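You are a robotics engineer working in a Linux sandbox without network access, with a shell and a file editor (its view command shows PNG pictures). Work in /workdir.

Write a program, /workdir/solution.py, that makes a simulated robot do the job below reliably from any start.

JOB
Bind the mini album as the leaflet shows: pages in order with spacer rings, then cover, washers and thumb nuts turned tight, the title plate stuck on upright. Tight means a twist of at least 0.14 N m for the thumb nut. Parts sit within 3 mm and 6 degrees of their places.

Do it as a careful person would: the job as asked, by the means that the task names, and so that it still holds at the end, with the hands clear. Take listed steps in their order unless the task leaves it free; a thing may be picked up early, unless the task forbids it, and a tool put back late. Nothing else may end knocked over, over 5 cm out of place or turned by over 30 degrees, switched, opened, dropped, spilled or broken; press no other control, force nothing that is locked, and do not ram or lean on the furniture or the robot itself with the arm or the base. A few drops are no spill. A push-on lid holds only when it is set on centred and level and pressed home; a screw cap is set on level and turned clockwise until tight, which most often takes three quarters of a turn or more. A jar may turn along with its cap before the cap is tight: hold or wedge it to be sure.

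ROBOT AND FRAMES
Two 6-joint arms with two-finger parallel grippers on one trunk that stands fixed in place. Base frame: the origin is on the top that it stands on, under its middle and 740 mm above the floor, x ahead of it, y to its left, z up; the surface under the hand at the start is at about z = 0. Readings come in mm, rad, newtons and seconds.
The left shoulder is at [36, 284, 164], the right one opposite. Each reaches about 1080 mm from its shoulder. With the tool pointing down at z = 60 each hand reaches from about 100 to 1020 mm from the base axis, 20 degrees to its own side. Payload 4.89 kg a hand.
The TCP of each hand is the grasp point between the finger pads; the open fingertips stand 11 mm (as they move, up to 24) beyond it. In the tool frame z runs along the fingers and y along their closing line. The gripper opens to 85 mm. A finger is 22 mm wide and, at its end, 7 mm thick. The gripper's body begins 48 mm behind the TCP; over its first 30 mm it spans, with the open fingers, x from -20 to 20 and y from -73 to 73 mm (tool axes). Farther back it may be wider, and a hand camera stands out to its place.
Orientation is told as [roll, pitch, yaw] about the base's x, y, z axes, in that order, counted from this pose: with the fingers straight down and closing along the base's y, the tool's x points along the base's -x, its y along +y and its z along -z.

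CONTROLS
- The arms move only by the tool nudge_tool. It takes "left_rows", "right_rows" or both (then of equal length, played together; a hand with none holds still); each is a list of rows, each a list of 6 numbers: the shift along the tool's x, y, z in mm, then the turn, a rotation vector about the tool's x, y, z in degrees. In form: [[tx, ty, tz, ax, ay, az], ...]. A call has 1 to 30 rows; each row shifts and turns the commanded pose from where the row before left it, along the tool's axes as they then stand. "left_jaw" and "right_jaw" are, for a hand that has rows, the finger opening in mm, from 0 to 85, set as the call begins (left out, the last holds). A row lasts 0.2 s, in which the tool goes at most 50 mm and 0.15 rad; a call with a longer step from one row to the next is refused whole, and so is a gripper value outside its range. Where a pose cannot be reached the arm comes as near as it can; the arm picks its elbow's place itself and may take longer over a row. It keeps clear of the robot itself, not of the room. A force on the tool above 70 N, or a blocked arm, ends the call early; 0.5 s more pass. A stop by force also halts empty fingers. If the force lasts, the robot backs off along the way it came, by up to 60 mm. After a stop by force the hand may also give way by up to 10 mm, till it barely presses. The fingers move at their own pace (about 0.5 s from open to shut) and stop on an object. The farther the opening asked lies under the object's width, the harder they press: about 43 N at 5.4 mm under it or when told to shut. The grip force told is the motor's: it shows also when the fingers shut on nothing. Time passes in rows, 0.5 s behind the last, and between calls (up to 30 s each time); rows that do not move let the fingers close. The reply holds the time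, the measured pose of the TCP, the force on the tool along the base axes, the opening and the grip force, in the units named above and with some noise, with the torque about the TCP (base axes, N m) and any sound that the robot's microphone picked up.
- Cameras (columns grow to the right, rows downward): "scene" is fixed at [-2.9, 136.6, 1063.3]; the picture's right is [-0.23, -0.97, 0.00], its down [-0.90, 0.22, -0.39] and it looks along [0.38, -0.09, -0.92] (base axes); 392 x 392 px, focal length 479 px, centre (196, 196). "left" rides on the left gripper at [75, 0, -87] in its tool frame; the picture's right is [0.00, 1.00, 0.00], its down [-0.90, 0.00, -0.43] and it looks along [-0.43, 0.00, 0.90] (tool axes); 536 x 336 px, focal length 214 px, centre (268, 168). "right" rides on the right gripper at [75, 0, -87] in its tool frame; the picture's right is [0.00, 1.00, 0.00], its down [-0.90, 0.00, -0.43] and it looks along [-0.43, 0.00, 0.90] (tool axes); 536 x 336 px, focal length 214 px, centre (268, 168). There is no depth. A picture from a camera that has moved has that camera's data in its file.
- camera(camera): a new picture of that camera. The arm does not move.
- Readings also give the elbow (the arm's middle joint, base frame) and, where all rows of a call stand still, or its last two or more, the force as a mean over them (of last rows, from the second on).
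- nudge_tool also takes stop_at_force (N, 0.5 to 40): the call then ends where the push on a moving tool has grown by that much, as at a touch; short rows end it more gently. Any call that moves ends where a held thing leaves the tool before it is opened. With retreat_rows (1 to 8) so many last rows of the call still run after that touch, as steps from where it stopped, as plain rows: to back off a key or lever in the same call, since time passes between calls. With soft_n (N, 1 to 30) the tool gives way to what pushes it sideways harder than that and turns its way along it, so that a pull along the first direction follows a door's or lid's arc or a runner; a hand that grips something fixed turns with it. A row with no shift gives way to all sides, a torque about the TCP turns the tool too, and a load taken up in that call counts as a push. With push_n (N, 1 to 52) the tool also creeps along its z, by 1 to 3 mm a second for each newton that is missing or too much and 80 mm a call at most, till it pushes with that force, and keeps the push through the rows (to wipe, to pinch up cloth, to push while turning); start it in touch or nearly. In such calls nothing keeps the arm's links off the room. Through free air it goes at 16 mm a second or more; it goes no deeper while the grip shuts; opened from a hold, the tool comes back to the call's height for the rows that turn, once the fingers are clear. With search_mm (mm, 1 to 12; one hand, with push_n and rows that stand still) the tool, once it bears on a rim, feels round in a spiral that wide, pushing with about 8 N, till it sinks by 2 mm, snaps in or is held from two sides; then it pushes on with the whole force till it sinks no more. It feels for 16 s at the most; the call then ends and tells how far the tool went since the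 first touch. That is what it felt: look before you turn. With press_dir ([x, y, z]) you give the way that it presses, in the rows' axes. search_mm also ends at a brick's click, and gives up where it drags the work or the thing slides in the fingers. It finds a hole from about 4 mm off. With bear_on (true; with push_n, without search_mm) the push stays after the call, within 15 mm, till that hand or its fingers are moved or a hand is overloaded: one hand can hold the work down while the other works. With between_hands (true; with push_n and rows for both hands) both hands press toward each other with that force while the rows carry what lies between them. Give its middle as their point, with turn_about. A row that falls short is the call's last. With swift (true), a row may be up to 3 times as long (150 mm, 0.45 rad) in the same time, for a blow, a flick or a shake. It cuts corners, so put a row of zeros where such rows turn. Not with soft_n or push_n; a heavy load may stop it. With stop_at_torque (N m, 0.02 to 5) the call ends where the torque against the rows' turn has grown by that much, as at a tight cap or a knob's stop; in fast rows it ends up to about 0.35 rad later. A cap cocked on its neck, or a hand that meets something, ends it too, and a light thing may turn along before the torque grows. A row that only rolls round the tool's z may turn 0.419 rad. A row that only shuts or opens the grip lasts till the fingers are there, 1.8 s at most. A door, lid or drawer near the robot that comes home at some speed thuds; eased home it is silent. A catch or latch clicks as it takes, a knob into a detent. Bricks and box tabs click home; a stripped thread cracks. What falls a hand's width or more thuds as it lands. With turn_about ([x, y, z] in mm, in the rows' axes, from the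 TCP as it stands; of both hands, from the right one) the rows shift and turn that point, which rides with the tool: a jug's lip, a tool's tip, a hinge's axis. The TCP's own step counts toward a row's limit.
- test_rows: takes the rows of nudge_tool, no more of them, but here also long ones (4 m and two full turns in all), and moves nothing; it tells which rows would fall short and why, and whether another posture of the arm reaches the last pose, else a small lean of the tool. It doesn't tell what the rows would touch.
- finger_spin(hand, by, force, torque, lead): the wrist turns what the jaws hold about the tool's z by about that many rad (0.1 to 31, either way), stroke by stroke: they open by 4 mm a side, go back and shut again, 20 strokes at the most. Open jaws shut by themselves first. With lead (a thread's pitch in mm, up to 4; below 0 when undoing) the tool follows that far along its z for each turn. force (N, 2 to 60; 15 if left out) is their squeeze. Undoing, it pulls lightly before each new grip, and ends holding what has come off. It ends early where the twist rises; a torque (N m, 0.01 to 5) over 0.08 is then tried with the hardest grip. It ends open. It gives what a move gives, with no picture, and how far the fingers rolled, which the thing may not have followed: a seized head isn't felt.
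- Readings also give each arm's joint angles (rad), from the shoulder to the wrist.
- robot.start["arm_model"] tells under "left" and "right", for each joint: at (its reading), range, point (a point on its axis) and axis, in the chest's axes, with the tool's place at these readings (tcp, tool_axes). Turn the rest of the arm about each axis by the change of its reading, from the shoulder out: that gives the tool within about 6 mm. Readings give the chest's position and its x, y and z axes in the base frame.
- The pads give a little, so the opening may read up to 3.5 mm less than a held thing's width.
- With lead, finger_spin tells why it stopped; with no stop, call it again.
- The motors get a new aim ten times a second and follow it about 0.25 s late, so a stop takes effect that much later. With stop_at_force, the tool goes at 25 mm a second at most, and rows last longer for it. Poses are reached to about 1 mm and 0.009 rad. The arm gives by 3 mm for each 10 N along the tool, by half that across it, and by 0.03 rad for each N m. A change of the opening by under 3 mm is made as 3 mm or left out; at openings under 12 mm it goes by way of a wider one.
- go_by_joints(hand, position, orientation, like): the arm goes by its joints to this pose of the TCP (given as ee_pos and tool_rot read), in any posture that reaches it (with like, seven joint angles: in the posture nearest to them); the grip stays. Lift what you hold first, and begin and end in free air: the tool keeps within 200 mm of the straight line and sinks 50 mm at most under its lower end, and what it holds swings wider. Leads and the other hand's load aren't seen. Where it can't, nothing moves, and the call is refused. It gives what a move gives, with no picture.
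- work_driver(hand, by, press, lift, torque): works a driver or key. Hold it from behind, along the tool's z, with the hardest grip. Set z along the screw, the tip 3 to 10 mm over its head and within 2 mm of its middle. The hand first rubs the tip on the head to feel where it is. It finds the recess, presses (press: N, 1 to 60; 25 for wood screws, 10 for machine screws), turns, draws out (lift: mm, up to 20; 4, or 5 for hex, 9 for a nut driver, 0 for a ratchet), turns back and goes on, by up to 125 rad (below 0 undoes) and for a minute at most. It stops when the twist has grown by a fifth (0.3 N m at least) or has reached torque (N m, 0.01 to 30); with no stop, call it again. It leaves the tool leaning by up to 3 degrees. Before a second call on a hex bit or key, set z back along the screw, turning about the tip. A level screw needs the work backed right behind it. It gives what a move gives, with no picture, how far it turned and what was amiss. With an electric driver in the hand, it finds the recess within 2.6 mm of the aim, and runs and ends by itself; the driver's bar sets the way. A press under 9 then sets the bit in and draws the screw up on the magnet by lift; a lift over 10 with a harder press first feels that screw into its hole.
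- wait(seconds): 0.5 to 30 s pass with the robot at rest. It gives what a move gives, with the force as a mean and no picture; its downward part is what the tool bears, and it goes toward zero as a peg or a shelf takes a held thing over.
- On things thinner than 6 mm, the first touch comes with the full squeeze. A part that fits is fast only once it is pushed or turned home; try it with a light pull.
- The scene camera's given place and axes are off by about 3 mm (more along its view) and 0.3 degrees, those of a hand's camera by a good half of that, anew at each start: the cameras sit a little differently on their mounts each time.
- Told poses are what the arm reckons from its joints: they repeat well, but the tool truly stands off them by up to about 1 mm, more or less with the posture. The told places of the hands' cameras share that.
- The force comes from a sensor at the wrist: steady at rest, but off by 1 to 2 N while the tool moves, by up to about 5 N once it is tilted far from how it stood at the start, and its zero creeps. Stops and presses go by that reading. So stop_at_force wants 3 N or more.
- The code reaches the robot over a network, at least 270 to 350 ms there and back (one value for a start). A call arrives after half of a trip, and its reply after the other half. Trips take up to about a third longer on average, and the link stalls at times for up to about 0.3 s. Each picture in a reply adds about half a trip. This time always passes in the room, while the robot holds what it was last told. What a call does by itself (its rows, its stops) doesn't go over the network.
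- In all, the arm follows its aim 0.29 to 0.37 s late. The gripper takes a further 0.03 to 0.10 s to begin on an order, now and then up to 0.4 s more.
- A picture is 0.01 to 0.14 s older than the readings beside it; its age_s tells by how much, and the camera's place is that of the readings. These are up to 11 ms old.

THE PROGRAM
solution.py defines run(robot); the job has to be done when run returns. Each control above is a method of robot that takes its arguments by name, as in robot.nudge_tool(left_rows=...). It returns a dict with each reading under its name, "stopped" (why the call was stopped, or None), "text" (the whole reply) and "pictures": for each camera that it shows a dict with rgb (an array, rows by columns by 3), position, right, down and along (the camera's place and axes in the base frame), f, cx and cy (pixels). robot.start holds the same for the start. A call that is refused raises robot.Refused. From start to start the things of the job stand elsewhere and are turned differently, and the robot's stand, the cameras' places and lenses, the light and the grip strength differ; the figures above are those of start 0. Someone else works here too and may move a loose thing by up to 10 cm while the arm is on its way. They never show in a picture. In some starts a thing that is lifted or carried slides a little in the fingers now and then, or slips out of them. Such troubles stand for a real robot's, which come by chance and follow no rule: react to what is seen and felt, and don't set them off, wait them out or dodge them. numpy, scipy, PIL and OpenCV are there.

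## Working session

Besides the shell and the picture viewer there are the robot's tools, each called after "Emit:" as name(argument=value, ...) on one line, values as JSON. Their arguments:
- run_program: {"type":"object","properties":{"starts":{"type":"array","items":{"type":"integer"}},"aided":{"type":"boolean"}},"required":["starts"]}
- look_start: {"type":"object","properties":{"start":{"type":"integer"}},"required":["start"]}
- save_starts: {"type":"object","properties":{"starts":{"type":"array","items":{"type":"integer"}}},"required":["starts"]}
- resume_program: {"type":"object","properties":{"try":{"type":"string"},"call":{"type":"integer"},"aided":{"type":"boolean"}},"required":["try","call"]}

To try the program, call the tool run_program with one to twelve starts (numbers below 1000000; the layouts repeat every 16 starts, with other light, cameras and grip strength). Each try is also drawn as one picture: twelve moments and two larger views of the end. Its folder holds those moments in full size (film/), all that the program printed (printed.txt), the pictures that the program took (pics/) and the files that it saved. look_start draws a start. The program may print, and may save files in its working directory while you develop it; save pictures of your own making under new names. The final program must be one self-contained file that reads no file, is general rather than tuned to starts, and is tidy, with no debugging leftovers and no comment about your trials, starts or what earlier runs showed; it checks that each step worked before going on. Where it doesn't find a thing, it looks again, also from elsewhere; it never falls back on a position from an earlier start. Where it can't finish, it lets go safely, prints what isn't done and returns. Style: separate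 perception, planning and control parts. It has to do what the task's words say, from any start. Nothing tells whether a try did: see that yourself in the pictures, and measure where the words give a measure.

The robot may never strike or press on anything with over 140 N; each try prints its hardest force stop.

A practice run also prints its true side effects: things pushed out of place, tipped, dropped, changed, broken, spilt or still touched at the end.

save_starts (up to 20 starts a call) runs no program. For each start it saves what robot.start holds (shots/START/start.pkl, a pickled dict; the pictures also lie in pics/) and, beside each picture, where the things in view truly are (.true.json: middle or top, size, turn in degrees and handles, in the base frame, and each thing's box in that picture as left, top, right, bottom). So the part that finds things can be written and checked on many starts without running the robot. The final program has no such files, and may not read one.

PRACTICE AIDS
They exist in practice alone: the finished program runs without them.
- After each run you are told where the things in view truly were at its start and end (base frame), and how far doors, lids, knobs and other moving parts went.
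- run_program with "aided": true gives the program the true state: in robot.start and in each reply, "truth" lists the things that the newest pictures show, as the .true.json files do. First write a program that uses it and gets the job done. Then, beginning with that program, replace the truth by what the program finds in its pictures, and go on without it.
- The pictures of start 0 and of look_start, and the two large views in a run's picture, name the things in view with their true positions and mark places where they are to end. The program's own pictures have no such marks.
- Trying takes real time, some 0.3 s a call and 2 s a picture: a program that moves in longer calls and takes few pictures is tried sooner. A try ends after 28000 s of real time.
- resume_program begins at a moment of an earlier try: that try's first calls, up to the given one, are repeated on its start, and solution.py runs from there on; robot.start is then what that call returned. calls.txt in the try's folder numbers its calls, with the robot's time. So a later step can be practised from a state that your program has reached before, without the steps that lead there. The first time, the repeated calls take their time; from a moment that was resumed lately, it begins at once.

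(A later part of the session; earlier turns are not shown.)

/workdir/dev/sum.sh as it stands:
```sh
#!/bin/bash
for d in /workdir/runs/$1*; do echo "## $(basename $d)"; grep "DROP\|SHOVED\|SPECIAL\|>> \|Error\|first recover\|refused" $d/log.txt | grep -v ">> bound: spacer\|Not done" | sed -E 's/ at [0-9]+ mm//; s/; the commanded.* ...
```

```bash
cd /workdir; cat src/e_control.py; cat src/b_kit.py
```

```text
# ======================================================================================
# Control: one arm
# ======================================================================================

STILL = [0.0] * 6
MOST_ROWS = 30
ROOMY_X = 540.0     # a hand that is nearer than this has free air over it
GIVE = 0.25         # mm that the arm yields along the tool for each newton


class Mishap(Exception):
    """Something went wrong that another attempt may mend."""


class Arm:
    """Moves an arm through poses of the base frame, keeping track of its commanded pose."""

    def __init__(self, robot, side):
        self.robot, self.side, self.reply = robot, side, robot.start
        self.aim = self.pose
        self.calibration = Calibration()

    def reading(self, name):
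        return self.reply[f"{self.side}_{name}"]

    @property
    def pose(self):
        R = Rotation.from_euler("xyz", self.reading("tool_rot")).as_matrix()
        return Pose(self.reading("ee_pos"), R @ FINGERS_DOWN)

    @property
    def opening(self):
        return self.reading("gripper_width")

    def look(self):
        picture = self.robot.camera(camera=self.side)["pictures"][self.side]
        return View(picture, self.pose.p, self.opening, self.calibration)

    def rows_along(self, path, step=45.0, swing=0.13):
        """Rows that lead through poses in straight lines; large turns go by way of yaw 0, not of 180."""
        rows, start = [], self.aim
        for goal in path:
            halfway = [tool((start.p + goal.p) / 2, (start.yaw + goal.yaw) / 2)] * (abs(start.yaw - goal.yaw) > 150)
            for end in halfway + [goal]:
                shift, twist = start.R.T @ (end.p - start.p), spin_vector(start.R.T @ end.R)
                count = math.ceil(max(np.linalg.norm(shift) / step, np.linalg.norm(twist) / swing) - 1e-6)
                rows += [np.r_[spin(twist * i / count).T @ shift / count, np.degrees(twist) / count].tolist()
                         for i in range(count)]
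                start = end
        return rows or [STILL]

    def can_reach(self, *path):
        try:
            reply = self.robot.test_rows(**{f"{self.side}_rows": self.rows_along(path, 400, 1.5)})
        except self.robot.Refused:
            return False
        return "every row is in reach" in reply["text"]

    def play(self, rows, jaw=None, **options):
        """Run rows; gives the reason if they were stopped."""
        if jaw is not None:
            options[f"{self.side}_jaw"] = float(np.clip(jaw, 0, 85))
        for n in range(0, len(rows), MOST_ROWS):
            self.reply = self.robot.nudge_tool(**{f"{self.side}_rows": rows[n:n + MOST_ROWS]}, **options)
            if self.reply["stopped"]:
                break
        return self.reply["stopped"]

    def give_up_move(self, reason):
        self.aim = self.pose
        raise Mishap(f"the {self.side} arm stopped: {reason}")

    def move(self, *path, jaw=None, step=45.0, leeway=3.0):
        """Go through poses where nothing is to be touched."""
        goal = path[-1]
        for way in (path, [goal]):
            stop = self.play(self.rows_along(way, step) + [STILL], jaw)
            error, twist = self.pose.p - goal.p, spin_vector(self.pose.R @ goal.R.T)
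            miss = max(*abs(error), *abs(twist) * 100)
            if stop or not 3 < miss < 8 or np.linalg.norm(self.reading("ft_force")) > 7:
                break
            self.aim = self.pose
        if stop or miss > leeway:
            self.give_up_move(stop or "it fell short")
        gain = 1.0 if miss > 3 else 0.2 * (np.linalg.norm(self.reading("ft_force")) < 2.5)
        self.aim = Pose(goal.p + gain * error, spin(gain * twist) @ goal.R)

    def feel(self, goal, step, force):
        """Go straight toward a pose, by steps that set the pace; tells whether something was touched."""
        stop = self.play(self.rows_along([goal], step), stop_at_force=force)
        if stop and "as much" not in stop:
            self.give_up_move(stop)
        self.aim = self.pose if stop else goal
        return bool(stop)

    def lower(self, z, step=0.6, force=3.0):
        """Feel down to a height; tells whether something was touched."""
        start = self.aim
        is_touching = z <= start.p[2] and self.feel(start.at_height(z), step, force)
        self.aim = start.at_height(self.aim.p[2])
        return is_touching

    def rise(self, z):
        """Get up to a height from a pose that may be close under the pinboard, or behind the leaflet's top."""
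        for _ in range(4):
            if self.aim.p[0] < ROOMY_X or not self.feel(self.aim + (-45, 0, 0), 5, 5):
                break
            self.feel(self.aim + (3, 0, 15), 5, 5)
        self.move(self.aim.at_height(max(z, self.aim.p[2])))

    def set_jaw(self, opening):
        if self.play([STILL] * 3, opening):
            self.aim = self.pose

    def push(self, rows, force):
        """Run rows that end where they began while bearing down with a force."""
        stop = self.play(rows, push_n=force)
        if stop:
            self.give_up_move(stop)
        self.aim = self.aim.at_height(self.pose.p[2] - GIVE * force)

    def bear_down(self, depth):
        """Press for a while by aiming under the surface that the tool touches; gives the force."""
        deep = self.aim + (0, 0, -depth)
        stop = self.play(self.rows_along([deep], 0.8) + [STILL] * 14)
        if stop:
            self.give_up_move(stop)
        self.aim = deep
        return self.reading("ft_force")[2]

    def weigh(self):
        """The downward force on the tool at rest."""
        self.play([STILL] * 4)
        return -self.reading("ft_force")[2]

    def grip_force(self, readings):
        forces = []
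        for _ in range(readings):
            self.play([STILL])
            forces.append(self.reading("grip_force"))
        return np.mean(forces)

    def spin(self, pitch, home):
        """Turn a nut clockwise stroke by stroke, then the open hand back to a pose; tells whether the twist rose."""
        self.reply = self.robot.finger_spin(hand=self.side, by=31, force=15, torque=0.2, lead=pitch)
        stop, wound = self.reply["stopped"], 90 - wrap(self.pose.yaw + 90)
        self.play([[0, 0, 0, 0, 0, -wound / 15]] * 15)
        self.aim = self.pose
        self.move(home)
        return bool(stop)


# ======================================================================================
# Control: handling the parts
# ======================================================================================

WIGGLE_RADII = (1.2, 1.6, 2.2, 2.8, 1.6, 3.4, 2.2, 1.2)
SEAT_LEEWAY = 1.1
BACKING_OFF = 25.0  # how far the hand draws back from what it has let go
ASTRIDE = 12.0      # opening at which the fingertips stand on either side of a post
THREAD_PITCH = 0.8
BEARING_TWIST, FINAL_TWIST = 0.16, 0.25     # N m
STICKING_DEPTH, LEAST_STICKING_FORCE = 7.0, 8.0


def is_gripping(arm, width, leeway=Grasp.leeway):
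    return abs(arm.opening - width) < leeway


def take(arm, grasp):
    """Lower the open fingers around a part, close them and check that it is between them."""
    pose, kind, width = grasp.pose, grasp.part.kind, grasp.width
    arm.move(grasp.backed_off(35), grasp.backed_off(kind.size[2] + 8))
    if arm.feel(pose, 2.0, 5) and arm.aim.p[2] > pose.p[2] + 1:
        raise Mishap("the fingers met something on their way down")
    if grasp.is_grazing:        # the fingers grow longer as they close
        arm.lower(pose.p[2] - 8)
        arm.move(arm.aim @ Pose((0, 0, tip_length(grasp.opening) - tip_length(width) + 0.2)))
    for squeeze in grasp.squeezes:
        if kind is PLATE:       # the jaw doesn't follow small changes
            arm.set_jaw(width + 4)
        arm.set_jaw(width - squeeze)
        if arm.grip_force(3 if kind is PLATE else 1) > kind.firm_grip:
            break
    if not is_gripping(arm, width, grasp.leeway):
        arm.set_jaw(grasp.opening)
        raise Mishap("the fingers didn't close on it")
    grasp.miss = pose.inv()(arm.pose.p) * (1, 0, 1)
    if grasp.is_grazing and grasp.part.is_level:
        grasp.miss[2] = lowest_point(pose, width) - grasp.part.heights[0]


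def let_go(arm, width):
    """Open the fingers and draw them back as far as the arm can."""
    arm.set_jaw(width + 8)
    with contextlib.suppress(Mishap):
        arm.move(arm.aim @ Pose((0, 0, -BACKING_OFF)))


def shove(arm, start, end):
    """Feel down with shut fingers and, unless they meet something, push along."""
    arm.set_jaw(0)
    arm.lower(start.p[2] + 10, step=2.5, force=5) or arm.lower(start.p[2], step=1.2)
    if arm.aim.p[2] < start.p[2] + 2 and end is not start:
        arm.feel(end, 4.0, 5)
        arm.move(arm.aim + 3 * unit(start.p - end.p))
    arm.move(arm.aim + (0, 0, 10), step=2.0)


def wiggle(arm, radius):
    """Circle under a light push, so that a part caught on a post's end or shoulder drops over it."""
    t = np.arange(21)
    spiral = np.minimum(t / 18 * radius, (20 - t) / 2)[:, None] * np.column_stack([np.cos(0.9 * t), np.sin(0.9 * t)])
    arm.push([[*shift, 0, 0, 0, 0] for shift in np.diff(spiral, axis=0).tolist()], 2.5)


def check_grip(arm, kind):
    if not is_gripping(arm, kind.grip_width):
        raise Mishap("it has left the fingers")


def slide_on(arm, kind, ledges, seat):
    """Lower the held part over the posts, past ledges that it may catch on, to its seat; all are TCP heights."""
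    weight, leeway = arm.weigh(), SEAT_LEEWAY
    for radius in WIGGLE_RADII:
        any(arm.lower(z + 2.5, step=2.5, force=5) or arm.lower(z - 3.5) for z in (*ledges, seat))
        check_grip(arm, kind)
        gap = arm.aim.p[2] - seat
        if gap < leeway:
            return
        leeway += 0.9 * (gap < 4)
        wiggle(arm, radius)
    caught = arm.aim
    arm.move(caught + (0, 0, 4))
    if arm.weigh() - weight < 0.8:
        raise Mishap("it doesn't slide down the posts")
    arm.lower(caught.p[2])      # the album hangs on it, so it has taken hold


def rub_down(arm, pose):
    """Rub down what has caught on a post, with the fingertips astride it; at a pose they meet it when it is seated."""
    for radius in WIGGLE_RADII[:3]:
        if not arm.lower(pose.p[2] - 1, step=1.2) or arm.aim.p[2] < pose.p[2] + SEAT_LEEWAY:
            return
        wiggle(arm, radius)


def twist(arm, pose, torque):
    """Grip a nut hard and give it one slow stroke; tells whether the twist rose to a torque."""
    arm.move(pose @ Pose(R=turn("z", -30)), jaw=NUT.grip_width + JAW_ROOM)
    arm.set_jaw(0)
    has_nut = is_gripping(arm, NUT.grip_width)
    stop = has_nut and arm.play([[0, 0, 0, 0, 0, 2.0]] * MOST_ROWS, stop_at_torque=torque)
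    arm.aim = arm.pose
    arm.set_jaw(NUT.grip_width + JAW_ROOM)
    if not has_nut:
        raise Mishap("the nut isn't on its post")
    return "torque grew" in (stop or "")


def tighten(arm, pose):
    """Turn a nut till it bears, and on to the final twist or as far as the pads hold; tells whether it bore."""
    if not any(twist(arm, pose, BEARING_TWIST) for _ in range(3)):
        return False
    twist(arm, pose, FINAL_TWIST)
    return True


def press_on(arm, point, yaw):
    """Press on a point with one corner of the shut fingertips, since a light part can cling to their flat ends."""
    tip, half, _, edge = finger_sections(0)[0]
    pose = tool(point, yaw, lean=20, roll=20) @ Pose((-half, edge, -tip))
    arm.move(pose + (0, 0, 15), jaw=0)
    is_pressed = arm.lower(pose.p[2] + 2, step=2.5) or arm.lower(pose.p[2] - 7)
    is_pressed = is_pressed and arm.bear_down(STICKING_DEPTH) > LEAST_STICKING_FORCE
    arm.move(pose + (0, 0, 3), step=1.0)
    if not is_pressed:
        raise Mishap("it wasn't felt under the fingertip")


# ======================================================================================
# The kit: shapes of the parts, and the order that the leaflet shows
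# ======================================================================================

BRIGHT, DARK, EITHER = 1, -1, 0     # how the inside of an edge compares with its outside
EDGE = np.dtype([("point", float, 3), ("normal", float, 3), ("tangent", float, 3),
                 ("contrast", float), ("wall", float), ("group", "U8")])


def level_edges(group, points, normals, z, contrast, wall=0):
    """Samples of level edges, with outward normals and the height of the wall below them."""
    return np.array([((x, y, z), (nx, ny, 0), (-ny, nx, 0), contrast, wall, group)
                     for (x, y), (nx, ny) in zip(points, normals)], EDGE)


def circle(group, radius, z, contrast, count, middle=(0, 0)):
    angles = (np.arange(count) + 0.5) * 2 * np.pi / count
    normals = np.column_stack([np.cos(angles), np.sin(angles)])
    return level_edges(group, np.add(middle, radius * normals), normals, z, contrast)


def rectangle(group, x0, x1, half_y, z, contrast, wall=0, corner=4, pitch=2.0, near_side=True):
    xs = np.linspace(x0 + corner, x1 - corner, int((x1 - x0) / pitch))
    ys = np.linspace(corner - half_y, half_y - corner, int(half_y / pitch))
    samples = [((x, s * half_y), (0, s)) for x in xs for s in (-1, 1)] + [((x1, y), (1, 0)) for y in ys]
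    if near_side:
        samples += [((x0, y), (-1, 0)) for y in ys]
    return level_edges(group, *zip(*samples), z, contrast, wall)


@dataclass(eq=False)
class Kind:
    """A kind of part: how it looks, how it is taken and where it sits in the album."""
    name: str
    size: tuple                 # extent along x, along y, height
    edges: list
    colour: str = ""
    count: int = 1
    is_round: bool = False
    waviness: float = 0.0       # how far its edges may seem to stray from the samples
    grip_x: float = 0.0         # where the fingers take it, and how wide it is there
    grip_width: float = 0.0
    grip_tips: float = 0.0      # height of the fingertips over its underside
    squeezes: tuple = (20,)     # how far under its width the jaw is set, stage by stage till the grip is firm
    firm_grip: float = 16.0
    dodge: float = 0.0          # how far the fingers can lean away from a wall beside it and still bear on it
    seat_x: float = 0.0         # its origin's distance ahead of the posts when it is bound
    rise: float = 0.0           # how much it adds to the stack
    boxes: tuple = ()           # its bulk where that isn't its full size: (x of the middle, extent along x, y, z)
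    collar: float = 0.0         # height of a narrower foot

    def tilt(self, pose):
        """How far it is from lying the right way up; a disc without a collar may lie on either face."""
        return min(pose.tilt, 180 - pose.tilt) if self.is_round and not self.collar else pose.tilt

    def edges_seen_from(self, eye):
        """Edge samples for an eye given in the part's frame."""
        edges = np.concatenate(self.edges)
        edges["point"][:, 2] -= edges["wall"] * (((eye - edges["point"]) * edges["normal"]).sum(1) > 0)
        return edges


class Cylinder(Kind):
    """A ring or a nut, which may lie on either face, lean, or stand on its rim."""

    def edges_seen_from(self, eye):
        edges, height = np.concatenate(self.edges), self.size[2]
        toward = unit(eye - (0, 0, height / 2))
        rim = edges[edges["group"] == "rim"]
        if abs(toward[2]) < 0.3:
            edges = rim[abs(rim["normal"] @ toward) > 0.5]
        if abs(toward[2]) < 0.8:
            foot = rim[rim["normal"] @ toward > 0.3]
            foot["point"][:, 2] = self.collar
            side = unit(np.cross((0, 0, 1), toward))
            flanks = np.array([(s * side * self.size[0] / 2 + (0, 0, z), s * side, (0, 0, 1), EITHER, 0, "rim")
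                               for s in (-1, 1) for z in np.linspace(self.collar, height, 6)[1:-1]], EDGE)
            edges = np.concatenate([edges, foot[::2], flanks])
        if toward[2] < 0:
            edges["point"][:, 2] = height + self.collar * (edges["group"] == "rim") - edges["point"][:, 2]
        return edges


class Sheet(Kind):
    """A page or the cover, whose plain back shows just its outline and its holes."""

    def edges_seen_from(self, eye):
        if eye[2] > 0:
            return super().edges_seen_from(eye)
        edges = np.concatenate(self.edges)
        outline = edges[edges["group"] == "outline"]
        outline["point"][:, 2], outline["contrast"] = 0, EITHER
        return np.concatenate([outline, *(circle("hole", HOLE_RADIUS, 0, DARK, 12, (-self.seat_x, y))
                                          for y in (-POST_Y, POST_Y))])


POST_Y = 42.0
HOLE_RADIUS = 2.65


def page(colour):
    edges = [rectangle("photo", -17.0, 5.0, 41.6, 11, BRIGHT, corner=2),
             rectangle("outline", -22, 27.1, 60, 3, EITHER, wall=3, pitch=2.5, near_side=False),
             *(circle("hole", HOLE_RADIUS, 3, DARK, 12, (19, y)) for y in (-POST_Y, POST_Y))]
    return Sheet(colour + " page", (56, 120, 11), edges, colour, boxes=((0, 56, 120, 3), (-6, 24, 86, 11)),
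                 grip_x=-6.0, grip_width=24, grip_tips=4.8, seat_x=-19.0, rise=2.9)


def disc(shape, name, width, height, rim, **more):
    edges = [circle("rim", rim, height, EITHER, 32), circle("hole", HOLE_RADIUS, height, DARK, 12)]
    return shape(name, (width, width, height), edges, is_round=True, grip_width=width, rise=height, **more)


PAGES = [page(colour) for colour in ("orange", "green", "yellow", "purple")]
RING = disc(Cylinder, "spacer ring", 16, 8, 8.05, count=8, grip_tips=2.0, dodge=9)
NUT = disc(Cylinder, "thumb nut", 20, 12, 10.25, count=2, grip_tips=3.0, dodge=12, colour="yellow orange", collar=3.0)
WASHER = disc(Kind, "washer", 24, 3, 11.8, count=2, grip_tips=-2.0, colour="orange", waviness=0.7)
FRAME_X = -8.5
COVER = Sheet("cover", (57, 124, 3.5),
              [rectangle("outline", -28.5, 28.5, 62, 3.5, DARK, wall=3.5, pitch=2.5),
               *(rectangle("frame", FRAME_X - 10.2 - d, FRAME_X + 10.2 + d, 26.1 + d, 3.5, contrast)
                 for d, contrast in ((0.8, BRIGHT), (-0.8, DARK)))],
              "dark", waviness=0.4, grip_width=57, grip_tips=-3, squeezes=(4, 7, 10), seat_x=-19.5, rise=3.5)
PLATE = Kind("title plate", (22, 54, 6), [rectangle("label", -9.6, 9.6, 25.5, 6, BRIGHT, pitch=1.5)],
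             "cream", waviness=0.3, grip_width=22, grip_tips=1.5, squeezes=(0.8, 1.0, 1.2, 1.4), firm_grip=0.9,
             dodge=10, seat_x=COVER.seat_x + FRAME_X, rise=6)
TITLE_SIZE = (9, 42)
BACK = Kind("back cover", (57, 124, 3.7), [rectangle("outline", -28.5, 28.5, 62, 3.7, DARK, wall=2, pitch=1.5)],
            "dark", seat_x=-19.5, rise=3.7)
BOARD = Kind("board", (330, 660, 8), [rectangle("outline", -165, 165, 330, 8, DARK, wall=6, corner=15, pitch=8)])
SHEETS = PAGES + [COVER]
LOOSE_KINDS = SHEETS + [PLATE, WASHER, NUT, RING]

BACK_ON_BOARD = Pose((15.5, 0, 8))
JIG_STOPS = [(32, 46, 3, 8), (12.3, 65, 8, 3)]      # around the back cover, in mirrored fours: middle and half size
PEDESTAL = 8.0                      # height of the blocks that the flat parts are laid out on
LEAFLET_FOOT, LEAFLET_HALF_WIDTH = 165.0, 210.0     # in the board's frame
LEAFLET_RUN, LEAFLET_HEIGHT = 138.0, 265.0
WALL_X, WALL_Y = 375.0, -645.0      # the pinboard on the back wall, and the side wall
SHAFT_TOP, STUD_TOP = 63.0, 72.0    # heights over the table of a post's shoulder and of its threaded end
THREAD_START = 67.2                 # height at which a nut that is set on comes to rest in the thread


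@dataclass(eq=False)
class Step:
    """A part, and its seat in the album's frame, whose origin is on the table midway between the posts."""
    kind: Kind
    seat: Pose

    def __str__(self):
        side = {1: " on the left post", -1: " on the right post", 0: ""}[int(np.sign(self.seat.p[1]))]
        return f"{self.kind.name}{side} at {self.seat.p[2]:.0f} mm"


def leaflet_steps():
    """The back cover, which is there already, and all that goes on it, in the leaflet's order."""
    steps, level = [], BOARD.size[2]
    for kind in (BACK, *(layer for sheet in PAGES for layer in (sheet, RING)), COVER, WASHER, NUT):
        steps += [Step(kind, Pose((kind.seat_x, y, level))) for y in ((POST_Y, -POST_Y) if kind.is_round else (0,))]
        level += kind.rise
    return steps + [Step(PLATE, Pose((PLATE.seat_x, 0, level - NUT.rise - WASHER.rise)))]
```

```bash
cd /workdir; cat dev/sm.sh; cat /tmp/f.sh; dev/sm.sh 093_start1110 150; dev/sm.sh 093_start1113 150
```

```text
#!/bin/bash
/workdir/dev/sum.sh $1 ${2:-130} | sed -E 's/spacer //; s/ on the (left|right) post//; s/thumb //; s/\.0([],])/\1/g; s/the left arm stopped: stopped in row [0-9]+ .left hand.: //' | grep -v "bound: .*page\|laid down and taken\|bound: cover" | awk '/SHOVED/{sh=1} /neither/&&sh{sh=0; next} {k=$0; sub(/^\[[^]]*\]/,"",k)} k==p {c++; next} {if(c) print "    (x" c+1 ")"; c=0; print; p=k}' | tr -s ' '
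f () 
{ 
    awk -v a=$2 -v b=$3 '{t=substr($0,2,6)+0; if (t>=a && t<=b) print}' runs/$1/log.txt | grep -v "weigh\|== \|inhand" | sed -E "s/stock .*(\('[a-z ]*', [^()]*\))\] missing/stock last \1 missing/; s/aim\[[^]]*\]//; s/on the (left|right) post at.*mm/\1/; s/ seen [0-9.]+//; s/\('page', \[[^]]*\], [^)]*\), //; s/ +/ /g" | awk -F'off' '$1!=p{print} {p=$1}' | cut -c1-${4:-175}
}
## 093_start1110
[ 241.6] DROP green page row 3/9 [274.7 253.7 122.3]
[ 244.6] >> green page: the left arm stopped: dropped for a test
[ 458.2] DROP yellow page row 7/9 [393.7 107.8 121.6]
[ 461.5] >> yellow page: the left arm stopped: dropped for a test
[ 894.4] DROP cover row 3/10 [ 471.4 -219.2 122.2]
[ 897.4] >> cover: the left arm stopped: dropped for a test
[1097.3] DROP washer row 4/7 [430.7 -23.4 122.3]
[1100.2] >> washer: the left arm stopped: dropped for a test
[1182.9] >> bound: washer
 (x2)
[1241.6] DROP nut row 4/4 [390. 76.6 122. ]
[1244.8] >> nut: the left arm stopped: dropped for a test
[1524.3] >> bound: nut
 (x2)
[1826.4] DROP title plate row 7/8 [360.1 78.1 122. ]
[1829.4] >> title plate: the left arm stopped: dropped for a test
[2104.1] >> bound: title plate
[2106.6] >> The album is bound.
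## 093_start1113
[ 312.5] DROP green page row 9/9 [315.8 36.2 123. ]
[ 315.8] >> green page: the right arm stopped: dropped for a test
[ 551.1] DROP yellow page row 8/9 [329.6 72.7 122.2]
[ 554.1] >> yellow page: the left arm stopped: dropped for a test
[ 768.3] DROP purple page row 11/9 [314.8 38.6 111.8]
[ 771.6] >> purple page: the left arm stopped: dropped for a test
[1132.1] DROP washer row 3/5 [386. 133. 122.2]
[1135.1] >> washer: the left arm stopped: dropped for a test
[1222.6] >> bound: washer
[1240.2] DROP washer row 4/5 [363.1 -33.4 122.1]
[1243.2] >> washer: the left arm stopped: dropped for a test
[1331.8] >> washer: it isn't where it was seen
[1384.7] >> bound: washer
[1586.5] >> bound: nut
 (x2)
[1940] DROP title plate row 7/8 [312.8 78.1 121.5]
[1943] >> title plate: the left arm stopped: dropped for a test
[2022.1] SHOVED [312.87 32.39 83.1 ] [313.95 136.38 83.1 ] 89
[2166.3] SHOVED [ 377.43 -311.83 25.75] [ 348.43 -311.79 25.75] -90
[2239.6] >> title plate: it isn't where it was seen
 (x6)
[2462.5] >> Stopped: the title plate couldn't be bound
```

```bash
cd /workdir; ls runs/093_start1110 runs/093_start1110/film | head -40; grep -n "album\|>> " runs/093_start1110/log.txt | cut -c1-160 | tail -60
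```

```text
runs/093_start1110:
calls.txt
film
film.png
full.txt
log.txt
pics
printed.txt
solution.py
states.pkl
views.pkl

runs/093_start1110/film:
00_0s.png
01_48s.png
02_116s.png
03_190s.png
04_308s.png
05_471s.png
06_645s.png
07_888s.png
08_1097s.png
09_1393s.png
10_1714s.png
11_2107s.png
15:[ 135.6] >> bound: orange page at 12 mm
30:[ 178.8] >> bound: spacer ring on the left post at 15 mm
45:[ 225.4] >> bound: spacer ring on the right post at 15 mm
51:[ 244.6] >> green page at 23 mm: the left arm stopped: dropped for a test
69:[ 355.9] >> bound: green page at 23 mm
82:[ 395.4] >> bound: spacer ring on the left post at 26 mm
97:[ 441.6] >> bound: spacer ring on the right post at 26 mm
103:[ 461.5] >> yellow page at 34 mm: the left arm stopped: dropped for a test
121:[ 568.7] >> bound: yellow page at 34 mm
136:[ 609.3] >> bound: spacer ring on the left post at 36 mm
151:[ 655.1] >> bound: spacer ring on the right post at 36 mm
168:[ 717.3] >> bound: purple page at 44 mm
183:[ 764.1] >> bound: spacer ring on the left post at 47 mm
188:[ 778.4] >> spacer ring on the right post at 47 mm: it has to be laid down and taken anew
206:[ 878.9] >> bound: spacer ring on the right post at 47 mm
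212:[ 897.4] >> cover at 55 mm: the left arm stopped: dropped for a test
235:[1068.3] >> bound: cover at 55 mm
244:[1100.2] >> washer on the left post at 59 mm: the left arm stopped: dropped for a test
262:[1182.9] >> bound: washer on the left post at 59 mm
277:[1225.5] >> bound: washer on the right post at 59 mm
283:[1244.8] >> thumb nut on the left post at 62 mm: the left arm stopped: dropped for a test
309:[1524.3] >> bound: thumb nut on the left post at 62 mm
342:[1798.9] >> bound: thumb nut on the right post at 62 mm
348:[1829.4] >> title plate at 59 mm: the left arm stopped: dropped for a test
359:[1978.5] >> title plate at 59 mm: it has to be laid down and taken anew
376:[2104.1] >> bound: title plate at 59 mm
377:[2106.6] >> The album is bound.
```

```bash
cd /workdir; . /tmp/f.sh; f 093_start1113 1935 2330 170
```

```text
[1937.7] took title plate shift 0.0 l p[319.5 289.9 40.3] yaw 90.2 F[0.9, 0.5, -0.1] Tz -0.02 w 21.4 g 2.4 want [319.21 290.39 40.66]
[1940.0] DROP title plate at 59 mm row 7/8 [312.8 78.1 121.5]
[1943.0] >> title plate at 59 mm: the left arm stopped: dropped for a test
[1992.1] stock last ('late', 313, 72, 60, 0.89, 0) missing []
[1998.2] seated #228 cover [319.71 36.8 56.05] yaw -0.9 tilt 0 {'frame': 0.74, 'outline': 0.83} off [ 0.07 0.32 -1. ] [('over', [320.0, 36.0, 57.0], -91.0, 0)]
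[2022.1] SHOVED [312.87 32.39 83.1 ] [313.95 136.38 83.1 ] 89 l p[314.4 134.9 93.5] yaw 89.6 F[1.1, -0.1, -0.6] Tz -0.02 w 0.0 g 23.6
[2060.9] stock [] missing ['title plate']
[2060.9] >> title plate at 59 mm: neither hand could get at it
[2087.0] seated #238 cover [319.91 36.55 56.03] yaw -0.8 tilt 0 {'frame': 0.99, 'outline': 0.9} off [ 0.2 -0.24 -1.02] [('over', [320.0, 36.0, 57.0], -91.0, 0)]
[2143.5] stock last ('late', 336, -302, 3, 0.58, 0) missing []
[2166.3] SHOVED [ 377.43 -311.83 25.75] [ 348.43 -311.79 25.75] -90 l p[ 351.3 -310.8 35.1] yaw -90.1 F[1.5, -0.5, -0.2] Tz -0.04 w 0.0 g 29.0
[2196.0] stock last ('late', 342, -334, -2, 0.56, 0) missing []
[2196.0] >> title plate at 59 mm: neither hand could get at it
[2204.9] seated #260 cover [319.77 36.63 56.08] yaw -0.8 tilt 0 {'frame': 0.99, 'outline': 0.89} off [-0.14 0.07 -0.97] [('over', [320.0, 36.0, 57.0], -91.0, 0)]
[2211.0] again #261 title plate [ 342.32 -334.81 -2.82] yaw 132.5 tilt 0 {'label': 0.45} moved [ 0.22 -0.16 0. ] []
[2239.6] stock last ('late', 337, -338, -2, 0.61, 0) missing []
[2239.6] >> title plate at 59 mm: it isn't where it was seen
[2249.2] seated #267 cover [319.85 36.66 55.78] yaw -0.9 tilt 0 {'frame': 1.0, 'outline': 0.89} off [ 0.08 0.04 -1.27] [('over', [320.0, 36.0, 57.0], -91.0, 0)]
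[2255.4] again #268 title plate [ 337.84 -338.73 -2.41] yaw 134.3 tilt 0 {'label': 0.64} moved [-0.01 -0.32 -0.09] []
[2257.7] again #269 title plate [ 338.01 -338.58 -2.75] yaw 134.5 tilt 0 {'label': 0.57} moved [ 0.17 0.15 -0.35] []
[2286.6] stock last ('late', 342, -334, -2, 0.58, 0) missing []
[2286.6] >> title plate at 59 mm: it isn't where it was seen
[2295.6] seated #275 cover [319.88 36.63 55.93] yaw -0.8 tilt 0 {'frame': 1.0, 'outline': 0.88} off [ 0.02 -0.04 -1.12] [('over', [320.0, 36.0, 57.0], -91.0, 0)]
[2295.6] seated #275 cover [319.88 36.62 55.93] yaw -0.8 tilt 0 {'frame': 1.0, 'outline': 0.88} off [ 0.02 -0.04 -1.12] [('over', [320.0, 36.0, 57.0], -91.0, 0)]
[2301.7] again #276 title plate [ 342.59 -334.51 -2.7 ] yaw 132.4 tilt 0 {'label': 0.48} moved [0.52 0.15 0.01] []
```

View /workdir/runs/093_start1110/film.png

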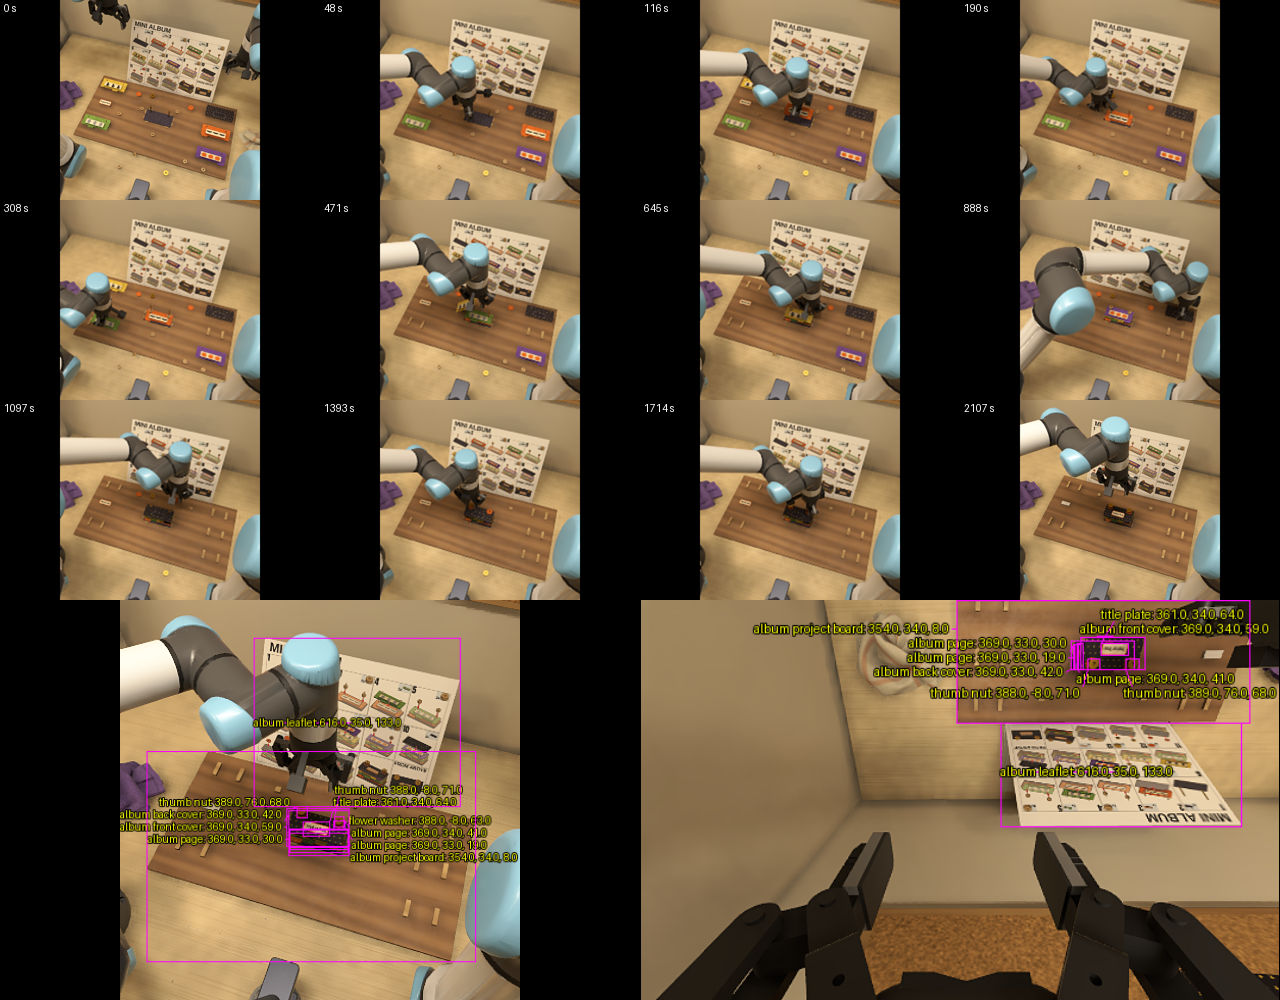

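```bash
cd /workdir; grep -n "seated" runs/093_start1110/log.txt | cut -c1-200 | grep -v "ring" | tail -22; . /tmp/f.sh; f 093_start1110 1525 1800 150 | grep -v text | head -40
```

```text
276:[1225.5]    seated #164 cover [370.5   34.87  55.97] yaw -0.2 tilt 0 {'frame': 1.0, 'outline': 0.9} seen 2.0 off [-0.   -0.   -1.08] [('page', [370.0, 35.0, 50.0], -90.0, 0), ('over', [370.0, 34.0
286:[1302.7]    seated #176 cover [370.48  34.78  55.9 ] yaw -0.3 tilt 0 {'frame': 1.0, 'outline': 0.89} seen 2.0 off [-0.02 -0.09 -1.15] [('page', [370.0, 35.0, 50.0], -90.0, 0), ('over', [370.0, 34.
287:[1302.7]    seated #176 cover [370.48  34.78  55.9 ] yaw -0.3 tilt 0 {'frame': 1.0, 'outline': 0.89} seen 2.0 off [-0.02 -0.09 -1.15] [('page', [370.0, 35.0, 50.0], -90.0, 0), ('over', [370.0, 34.
304:[1524.3]    seated #181 cover [369.73  35.52  57.86] yaw -0.9 tilt 0 {'frame': 1.0, 'outline': 0.88} seen 2.0 off [-0.75  0.74  0.81] [('page', [369.0, 35.0, 52.0], -91.0, 2), ('over', [370.0, 35.
305:[1524.3]    seated #181 cover [369.73  35.53  57.85] yaw -0.9 tilt 0 {'frame': 1.0, 'outline': 0.88} seen 2.0 off [-0.75  0.74  0.8 ] [('page', [369.0, 35.0, 52.0], -91.0, 2), ('over', [370.0, 35.
306:[1524.3]    seated #181 thumb nut [389.87  77.5   67.85] yaw -0.9 tilt 0 {'rim': 0.92} seen 1.5 off [-0.03  0.3   0.05] [('sher', [390.0, 77.0, 61.0], -93.0, 2)]
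307:[1524.3]    seated #181 cover [369.73  35.52  57.85] yaw -0.9 tilt 0 {'frame': 1.0, 'outline': 0.87} seen 2.0 off [-0.   0.   0.8] [('page', [369.0, 35.0, 52.0], -91.0, 2), ('over', [370.0, 35.0, 
308:[1524.3]    seated #181 cover [369.73  35.53  57.85] yaw -0.9 tilt 0 {'frame': 1.0, 'outline': 0.88} seen 2.0 off [0.  0.  0.8] [('page', [369.0, 35.0, 52.0], -91.0, 2), ('over', [370.0, 35.0, 59.
327:[1753.1]    seated #186 cover [365.76  35.2   58.56] yaw -4.7 tilt 0 {'frame': 1.0, 'outline': 0.88} seen 2.0 off [-3.96 -0.33  1.51] [('page', [365.0, 35.0, 53.0], -95.0, 2), ('over', [365.0, 35.
328:[1753.1]    seated #186 cover [365.76  35.19  58.56] yaw -4.7 tilt 0 {'frame': 1.0, 'outline': 0.88} seen 2.0 off [-3.96 -0.33  1.51] [('page', [365.0, 35.0, 53.0], -95.0, 2), ('over', [365.0, 35.
329:[1753.1]    seated #186 thumb nut [382.51  -8.2   69.25] yaw -4.7 tilt 0 {'rim': 0.84} seen 1.5 off [0.76 0.06 1.45] [('sher', [382.0, -9.0, 65.0], -96.0, 2)]
330:[1753.1]    seated #186 cover [365.76  35.2   58.56] yaw -4.7 tilt 0 {'frame': 1.0, 'outline': 0.88} seen 2.0 off [-0.    0.    1.51] [('page', [365.0, 35.0, 53.0], -95.0, 2), ('over', [365.0, 35.
331:[1753.1]    seated #186 cover [365.76  35.2   58.56] yaw -4.7 tilt 0 {'frame': 1.0, 'outline': 0.88} seen 2.0 off [-0.    0.    1.51] [('page', [365.0, 35.0, 53.0], -95.0, 2), ('over', [365.0, 35.
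353:[1960.3]    seated #215 cover [367.16  34.9   58.15] yaw -4.3 tilt 0 {'frame': 0.75, 'outline': 0.86} seen 2.0 off [ 1.4 -0.3  1.1] [('page', [367.0, 35.0, 52.0], -94.0, 2), ('over', [367.0, 35.0,
354:[1960.3]    seated #215 cover [367.16  34.9   58.16] yaw -4.3 tilt 0 {'frame': 0.75, 'outline': 0.87} seen 2.0 off [ 1.4  -0.3   1.11] [('page', [367.0, 35.0, 52.0], -94.0, 2), ('over', [367.0, 35
362:[2043.8]    seated #227 cover [369.52  34.74  57.78] yaw -0.6 tilt 0 {'frame': 1.0, 'outline': 0.89} seen 2.0 off [ 2.36 -0.16  0.73] [('page', [369.0, 34.0, 52.0], -91.0, 2), ('over', [369.0, 35.
363:[2043.8]    seated #227 cover [369.53  34.74  57.78] yaw -0.6 tilt 0 {'frame': 1.0, 'outline': 0.89} seen 2.0 off [ 2.36 -0.15  0.73] [('page', [369.0, 34.0, 52.0], -91.0, 2), ('over', [369.0, 35.
371:[2104.1]    seated #232 cover [369.71  34.46  57.85] yaw -0.6 tilt 0 {'frame': 0.79, 'outline': 0.88} seen 2.0 off [ 0.19 -0.29  0.8 ] [('page', [369.0, 34.0, 52.0], -90.0, 2), ('over', [369.0, 34
372:[2104.1]    seated #232 cover [369.71  34.44  57.93] yaw -0.6 tilt 0 {'frame': 0.8, 'outline': 0.9} seen 2.0 off [ 0.18 -0.31  0.88] [('page', [369.0, 34.0, 52.0], -90.0, 2), ('over', [369.0, 34.0
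373:[2104.1]    seated #232 title plate [361.69  34.69  62.76] yaw -0.5 tilt 0 {'label': 1.0} seen 2.0 off [0.48 0.16 0.96] [('over', [369.0, 34.0, 59.0], -91.0, 2), ('late', [361.0, 34.0, 64.0], -91.
374:[2104.1]    seated #232 cover [369.71  34.44  57.92] yaw -0.6 tilt 0 {'frame': 0.79, 'outline': 0.89} seen 2.0 off [-0.    0.    0.87] [('page', [369.0, 34.0, 52.0], -90.0, 2), ('over', [369.0, 34
375:[2104.1]    seated #232 cover [369.71  34.44  57.91] yaw -0.6 tilt 0 {'frame': 0.79, 'outline': 0.89} seen 2.0 off [0.   0.01 0.86] [('page', [369.0, 34.0, 52.0], -90.0, 2), ('over', [369.0, 34.0,
[1529.9] again #182 thumb nut [147.86 -64.52 5.23] yaw -0.0 tilt 0 {'hole': 1.0, 'rim': 1.0} moved [ 0.2 -0.19 0.14] []
[1532.2] again #183 thumb nut [147.84 -64.51 4.38] yaw -0.0 tilt 0 {'hole': 1.0, 'rim': 0.98} moved [-0.02 0.01 -0.85] []
[1539.8] took thumb nut shift 0 l p[148.1 -64.7 25.6] yaw -0.2 F[-0.3, 0.4, -0.1] Tz 0.0 w 21.3 g 22.9 want [147.84 -64.51 25.68]
[1548.9] touch to 96.5 l p[389. -7.5 98.7] yaw -0.9 F[0.0, 0.7, 0.2] Tz -0.02 w 21.3 g 23.2
[1553.8] push 2.5 l p[388.6 -6.9 95.3] yaw -0.9 F[1.9, 1.7, 1.1] Tz -0.02 w 21.3 g 23.2
[1555.3] touch to 91.7 l p[389. -6.8 95. ] yaw -0.9 F[-0.1, 1.1, -0.1] Tz -0.02 w 21.3 g 22.9
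[1621.5] spin False
[1687.8] spin False
[1719.4] spin True
[1728.5] torque 0.16 0.01 -> -0.04 grip 22.9 True
[1730.2] twist 0.16 True turned 25
[1744.2] torque 0.25 0.01 -> 0.15 grip 22.9 False
[1746.3] twist 0.25 False turned 60
[1753.1] seated #186 cover [365.76 35.2 58.56] yaw -4.7 tilt 0 {'frame': 1.0, 'outline': 0.88} off [-3.96 -0.33 1.51] [('over', [365.0, 35.0, 60.0], -
[1753.1] seated #186 cover [365.76 35.19 58.56] yaw -4.7 tilt 0 {'frame': 1.0, 'outline': 0.88} off [-3.96 -0.33 1.51] [('over', [365.0, 35.0, 60.0], 
[1753.1] seated #186 thumb nut [382.51 -8.2 69.25] yaw -4.7 tilt 0 {'rim': 0.84} off [0.76 0.06 1.45] [('sher', [382.0, -9.0, 65.0], -96.0, 2)]
[1753.1] seated #186 cover [365.76 35.2 58.56] yaw -4.7 tilt 0 {'frame': 1.0, 'outline': 0.88} off [-0. 0. 1.51] [('over', [365.0, 35.0, 60.0], -95.0,
[1761.1] torque 0.16 -0.02 -> -0.07 grip 22.7 True
[1763.0] twist 0.16 True turned 15
[1775.0] torque 0.25 -0.03 -> 0.08 grip 23.0 False
[1776.7] twist 0.25 False turned 64
[1784.1] torque 0.16 0.01 -> -0.03 grip 23.1 True
[1785.8] twist 0.16 True turned 6
[1797.3] torque 0.25 0.02 -> 0.13 grip 22.9 False
[1798.9] twist 0.25 False turned 64
[1798.9] >> bound: thumb nut right
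```

```bash
cd /workdir; . /tmp/f.sh; f 093_start1110 1303 1525 260; awk '{t=substr($0,2,6)+0; if (t>=1320 && t<=1525) print}' runs/093_start1110/full.txt | cut -c1-260 | head -50
```

```text
[1307.8] again #177 thumb nut [390.22 76.81 72.3 ] yaw -0.8 tilt 0 {'hole': 1.0, 'rim': 1.0} moved [-0.01 -0.01 0.08] []
[1309.8] again #178 thumb nut [390.24 76.84 71.76] yaw -0.8 tilt 0 {'hole': 1.0, 'rim': 1.0} moved [ 0.02 0.03 -0.54] []
[1317.4] took thumb nut shift 0 l p[390.2 76.6 93. ] yaw -0.2 F[-0.9, 1.3, 1.3] Tz 0.01 w 20.3 g 23.5 want [390.24 76.84 93.06]
[1325.1] touch to 94.6 l p[390.6 76.1 96.6] yaw -0.2 F[-0.6, 0.1, -0.8] Tz -0.01 w 20.3 g 23.0
[1330.0] push 2.5 l p[390.4 76.4 94.1] yaw -0.2 F[-0.1, 0.3, 0.0] Tz 0.01 w 20.3 g 22.3
[1331.7] touch to 89.8 l p[390.3 76.6 93.4] yaw -0.2 F[0.0, 1.4, 0.2] Tz -0.01 w 20.3 g 22.4
[1397.8] spin False
[1464.2] spin False
[1495.9] spin True
[1502.2] text l p[390.2 76.9 88.6] yaw 20.2 F[-0.6, 1.3, -0.7] Tz -0.07 w 20.7 g 22.9 ['stopped in row 6 (left hand): the torque grew by the amount asked; the commanded pose is now the measured one']
[1502.2] torque 0.16 -0.01 -> -0.07 grip 22.9 True
[1503.8] twist 0.16 True turned 10
[1515.9] torque 0.25 -0.02 -> 0.04 grip 22.4 False
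[1517.6] twist 0.25 False turned 60
[1524.3] seated #181 cover [369.73 35.52 57.86] yaw -0.9 tilt 0 {'frame': 1.0, 'outline': 0.88} off [-0.75 0.74 0.81] [('over', [370.0, 35.0, 59.0], -91.0, 2)]
[1524.3] seated #181 cover [369.73 35.53 57.85] yaw -0.9 tilt 0 {'frame': 1.0, 'outline': 0.88} off [-0.75 0.74 0.8 ] [('over', [370.0, 35.0, 59.0], -91.0, 2)]
[1524.3] seated #181 thumb nut [389.87 77.5 67.85] yaw -0.9 tilt 0 {'rim': 0.92} off [-0.03 0.3 0.05] [('sher', [390.0, 77.0, 61.0], -93.0, 2)]
[1524.3] seated #181 cover [369.73 35.52 57.85] yaw -0.9 tilt 0 {'frame': 1.0, 'outline': 0.87} off [-0. 0. 0.8] [('over', [370.0, 35.0, 59.0], -91.0, 2)]
[1524.3] seated #181 cover [369.73 35.53 57.85] yaw -0.9 tilt 0 {'frame': 1.0, 'outline': 0.88} off [0. 0. 0.8] [('over', [370.0, 35.0, 59.0], -91.0, 2)]
[1524.3] >> bound: thumb nut left
```

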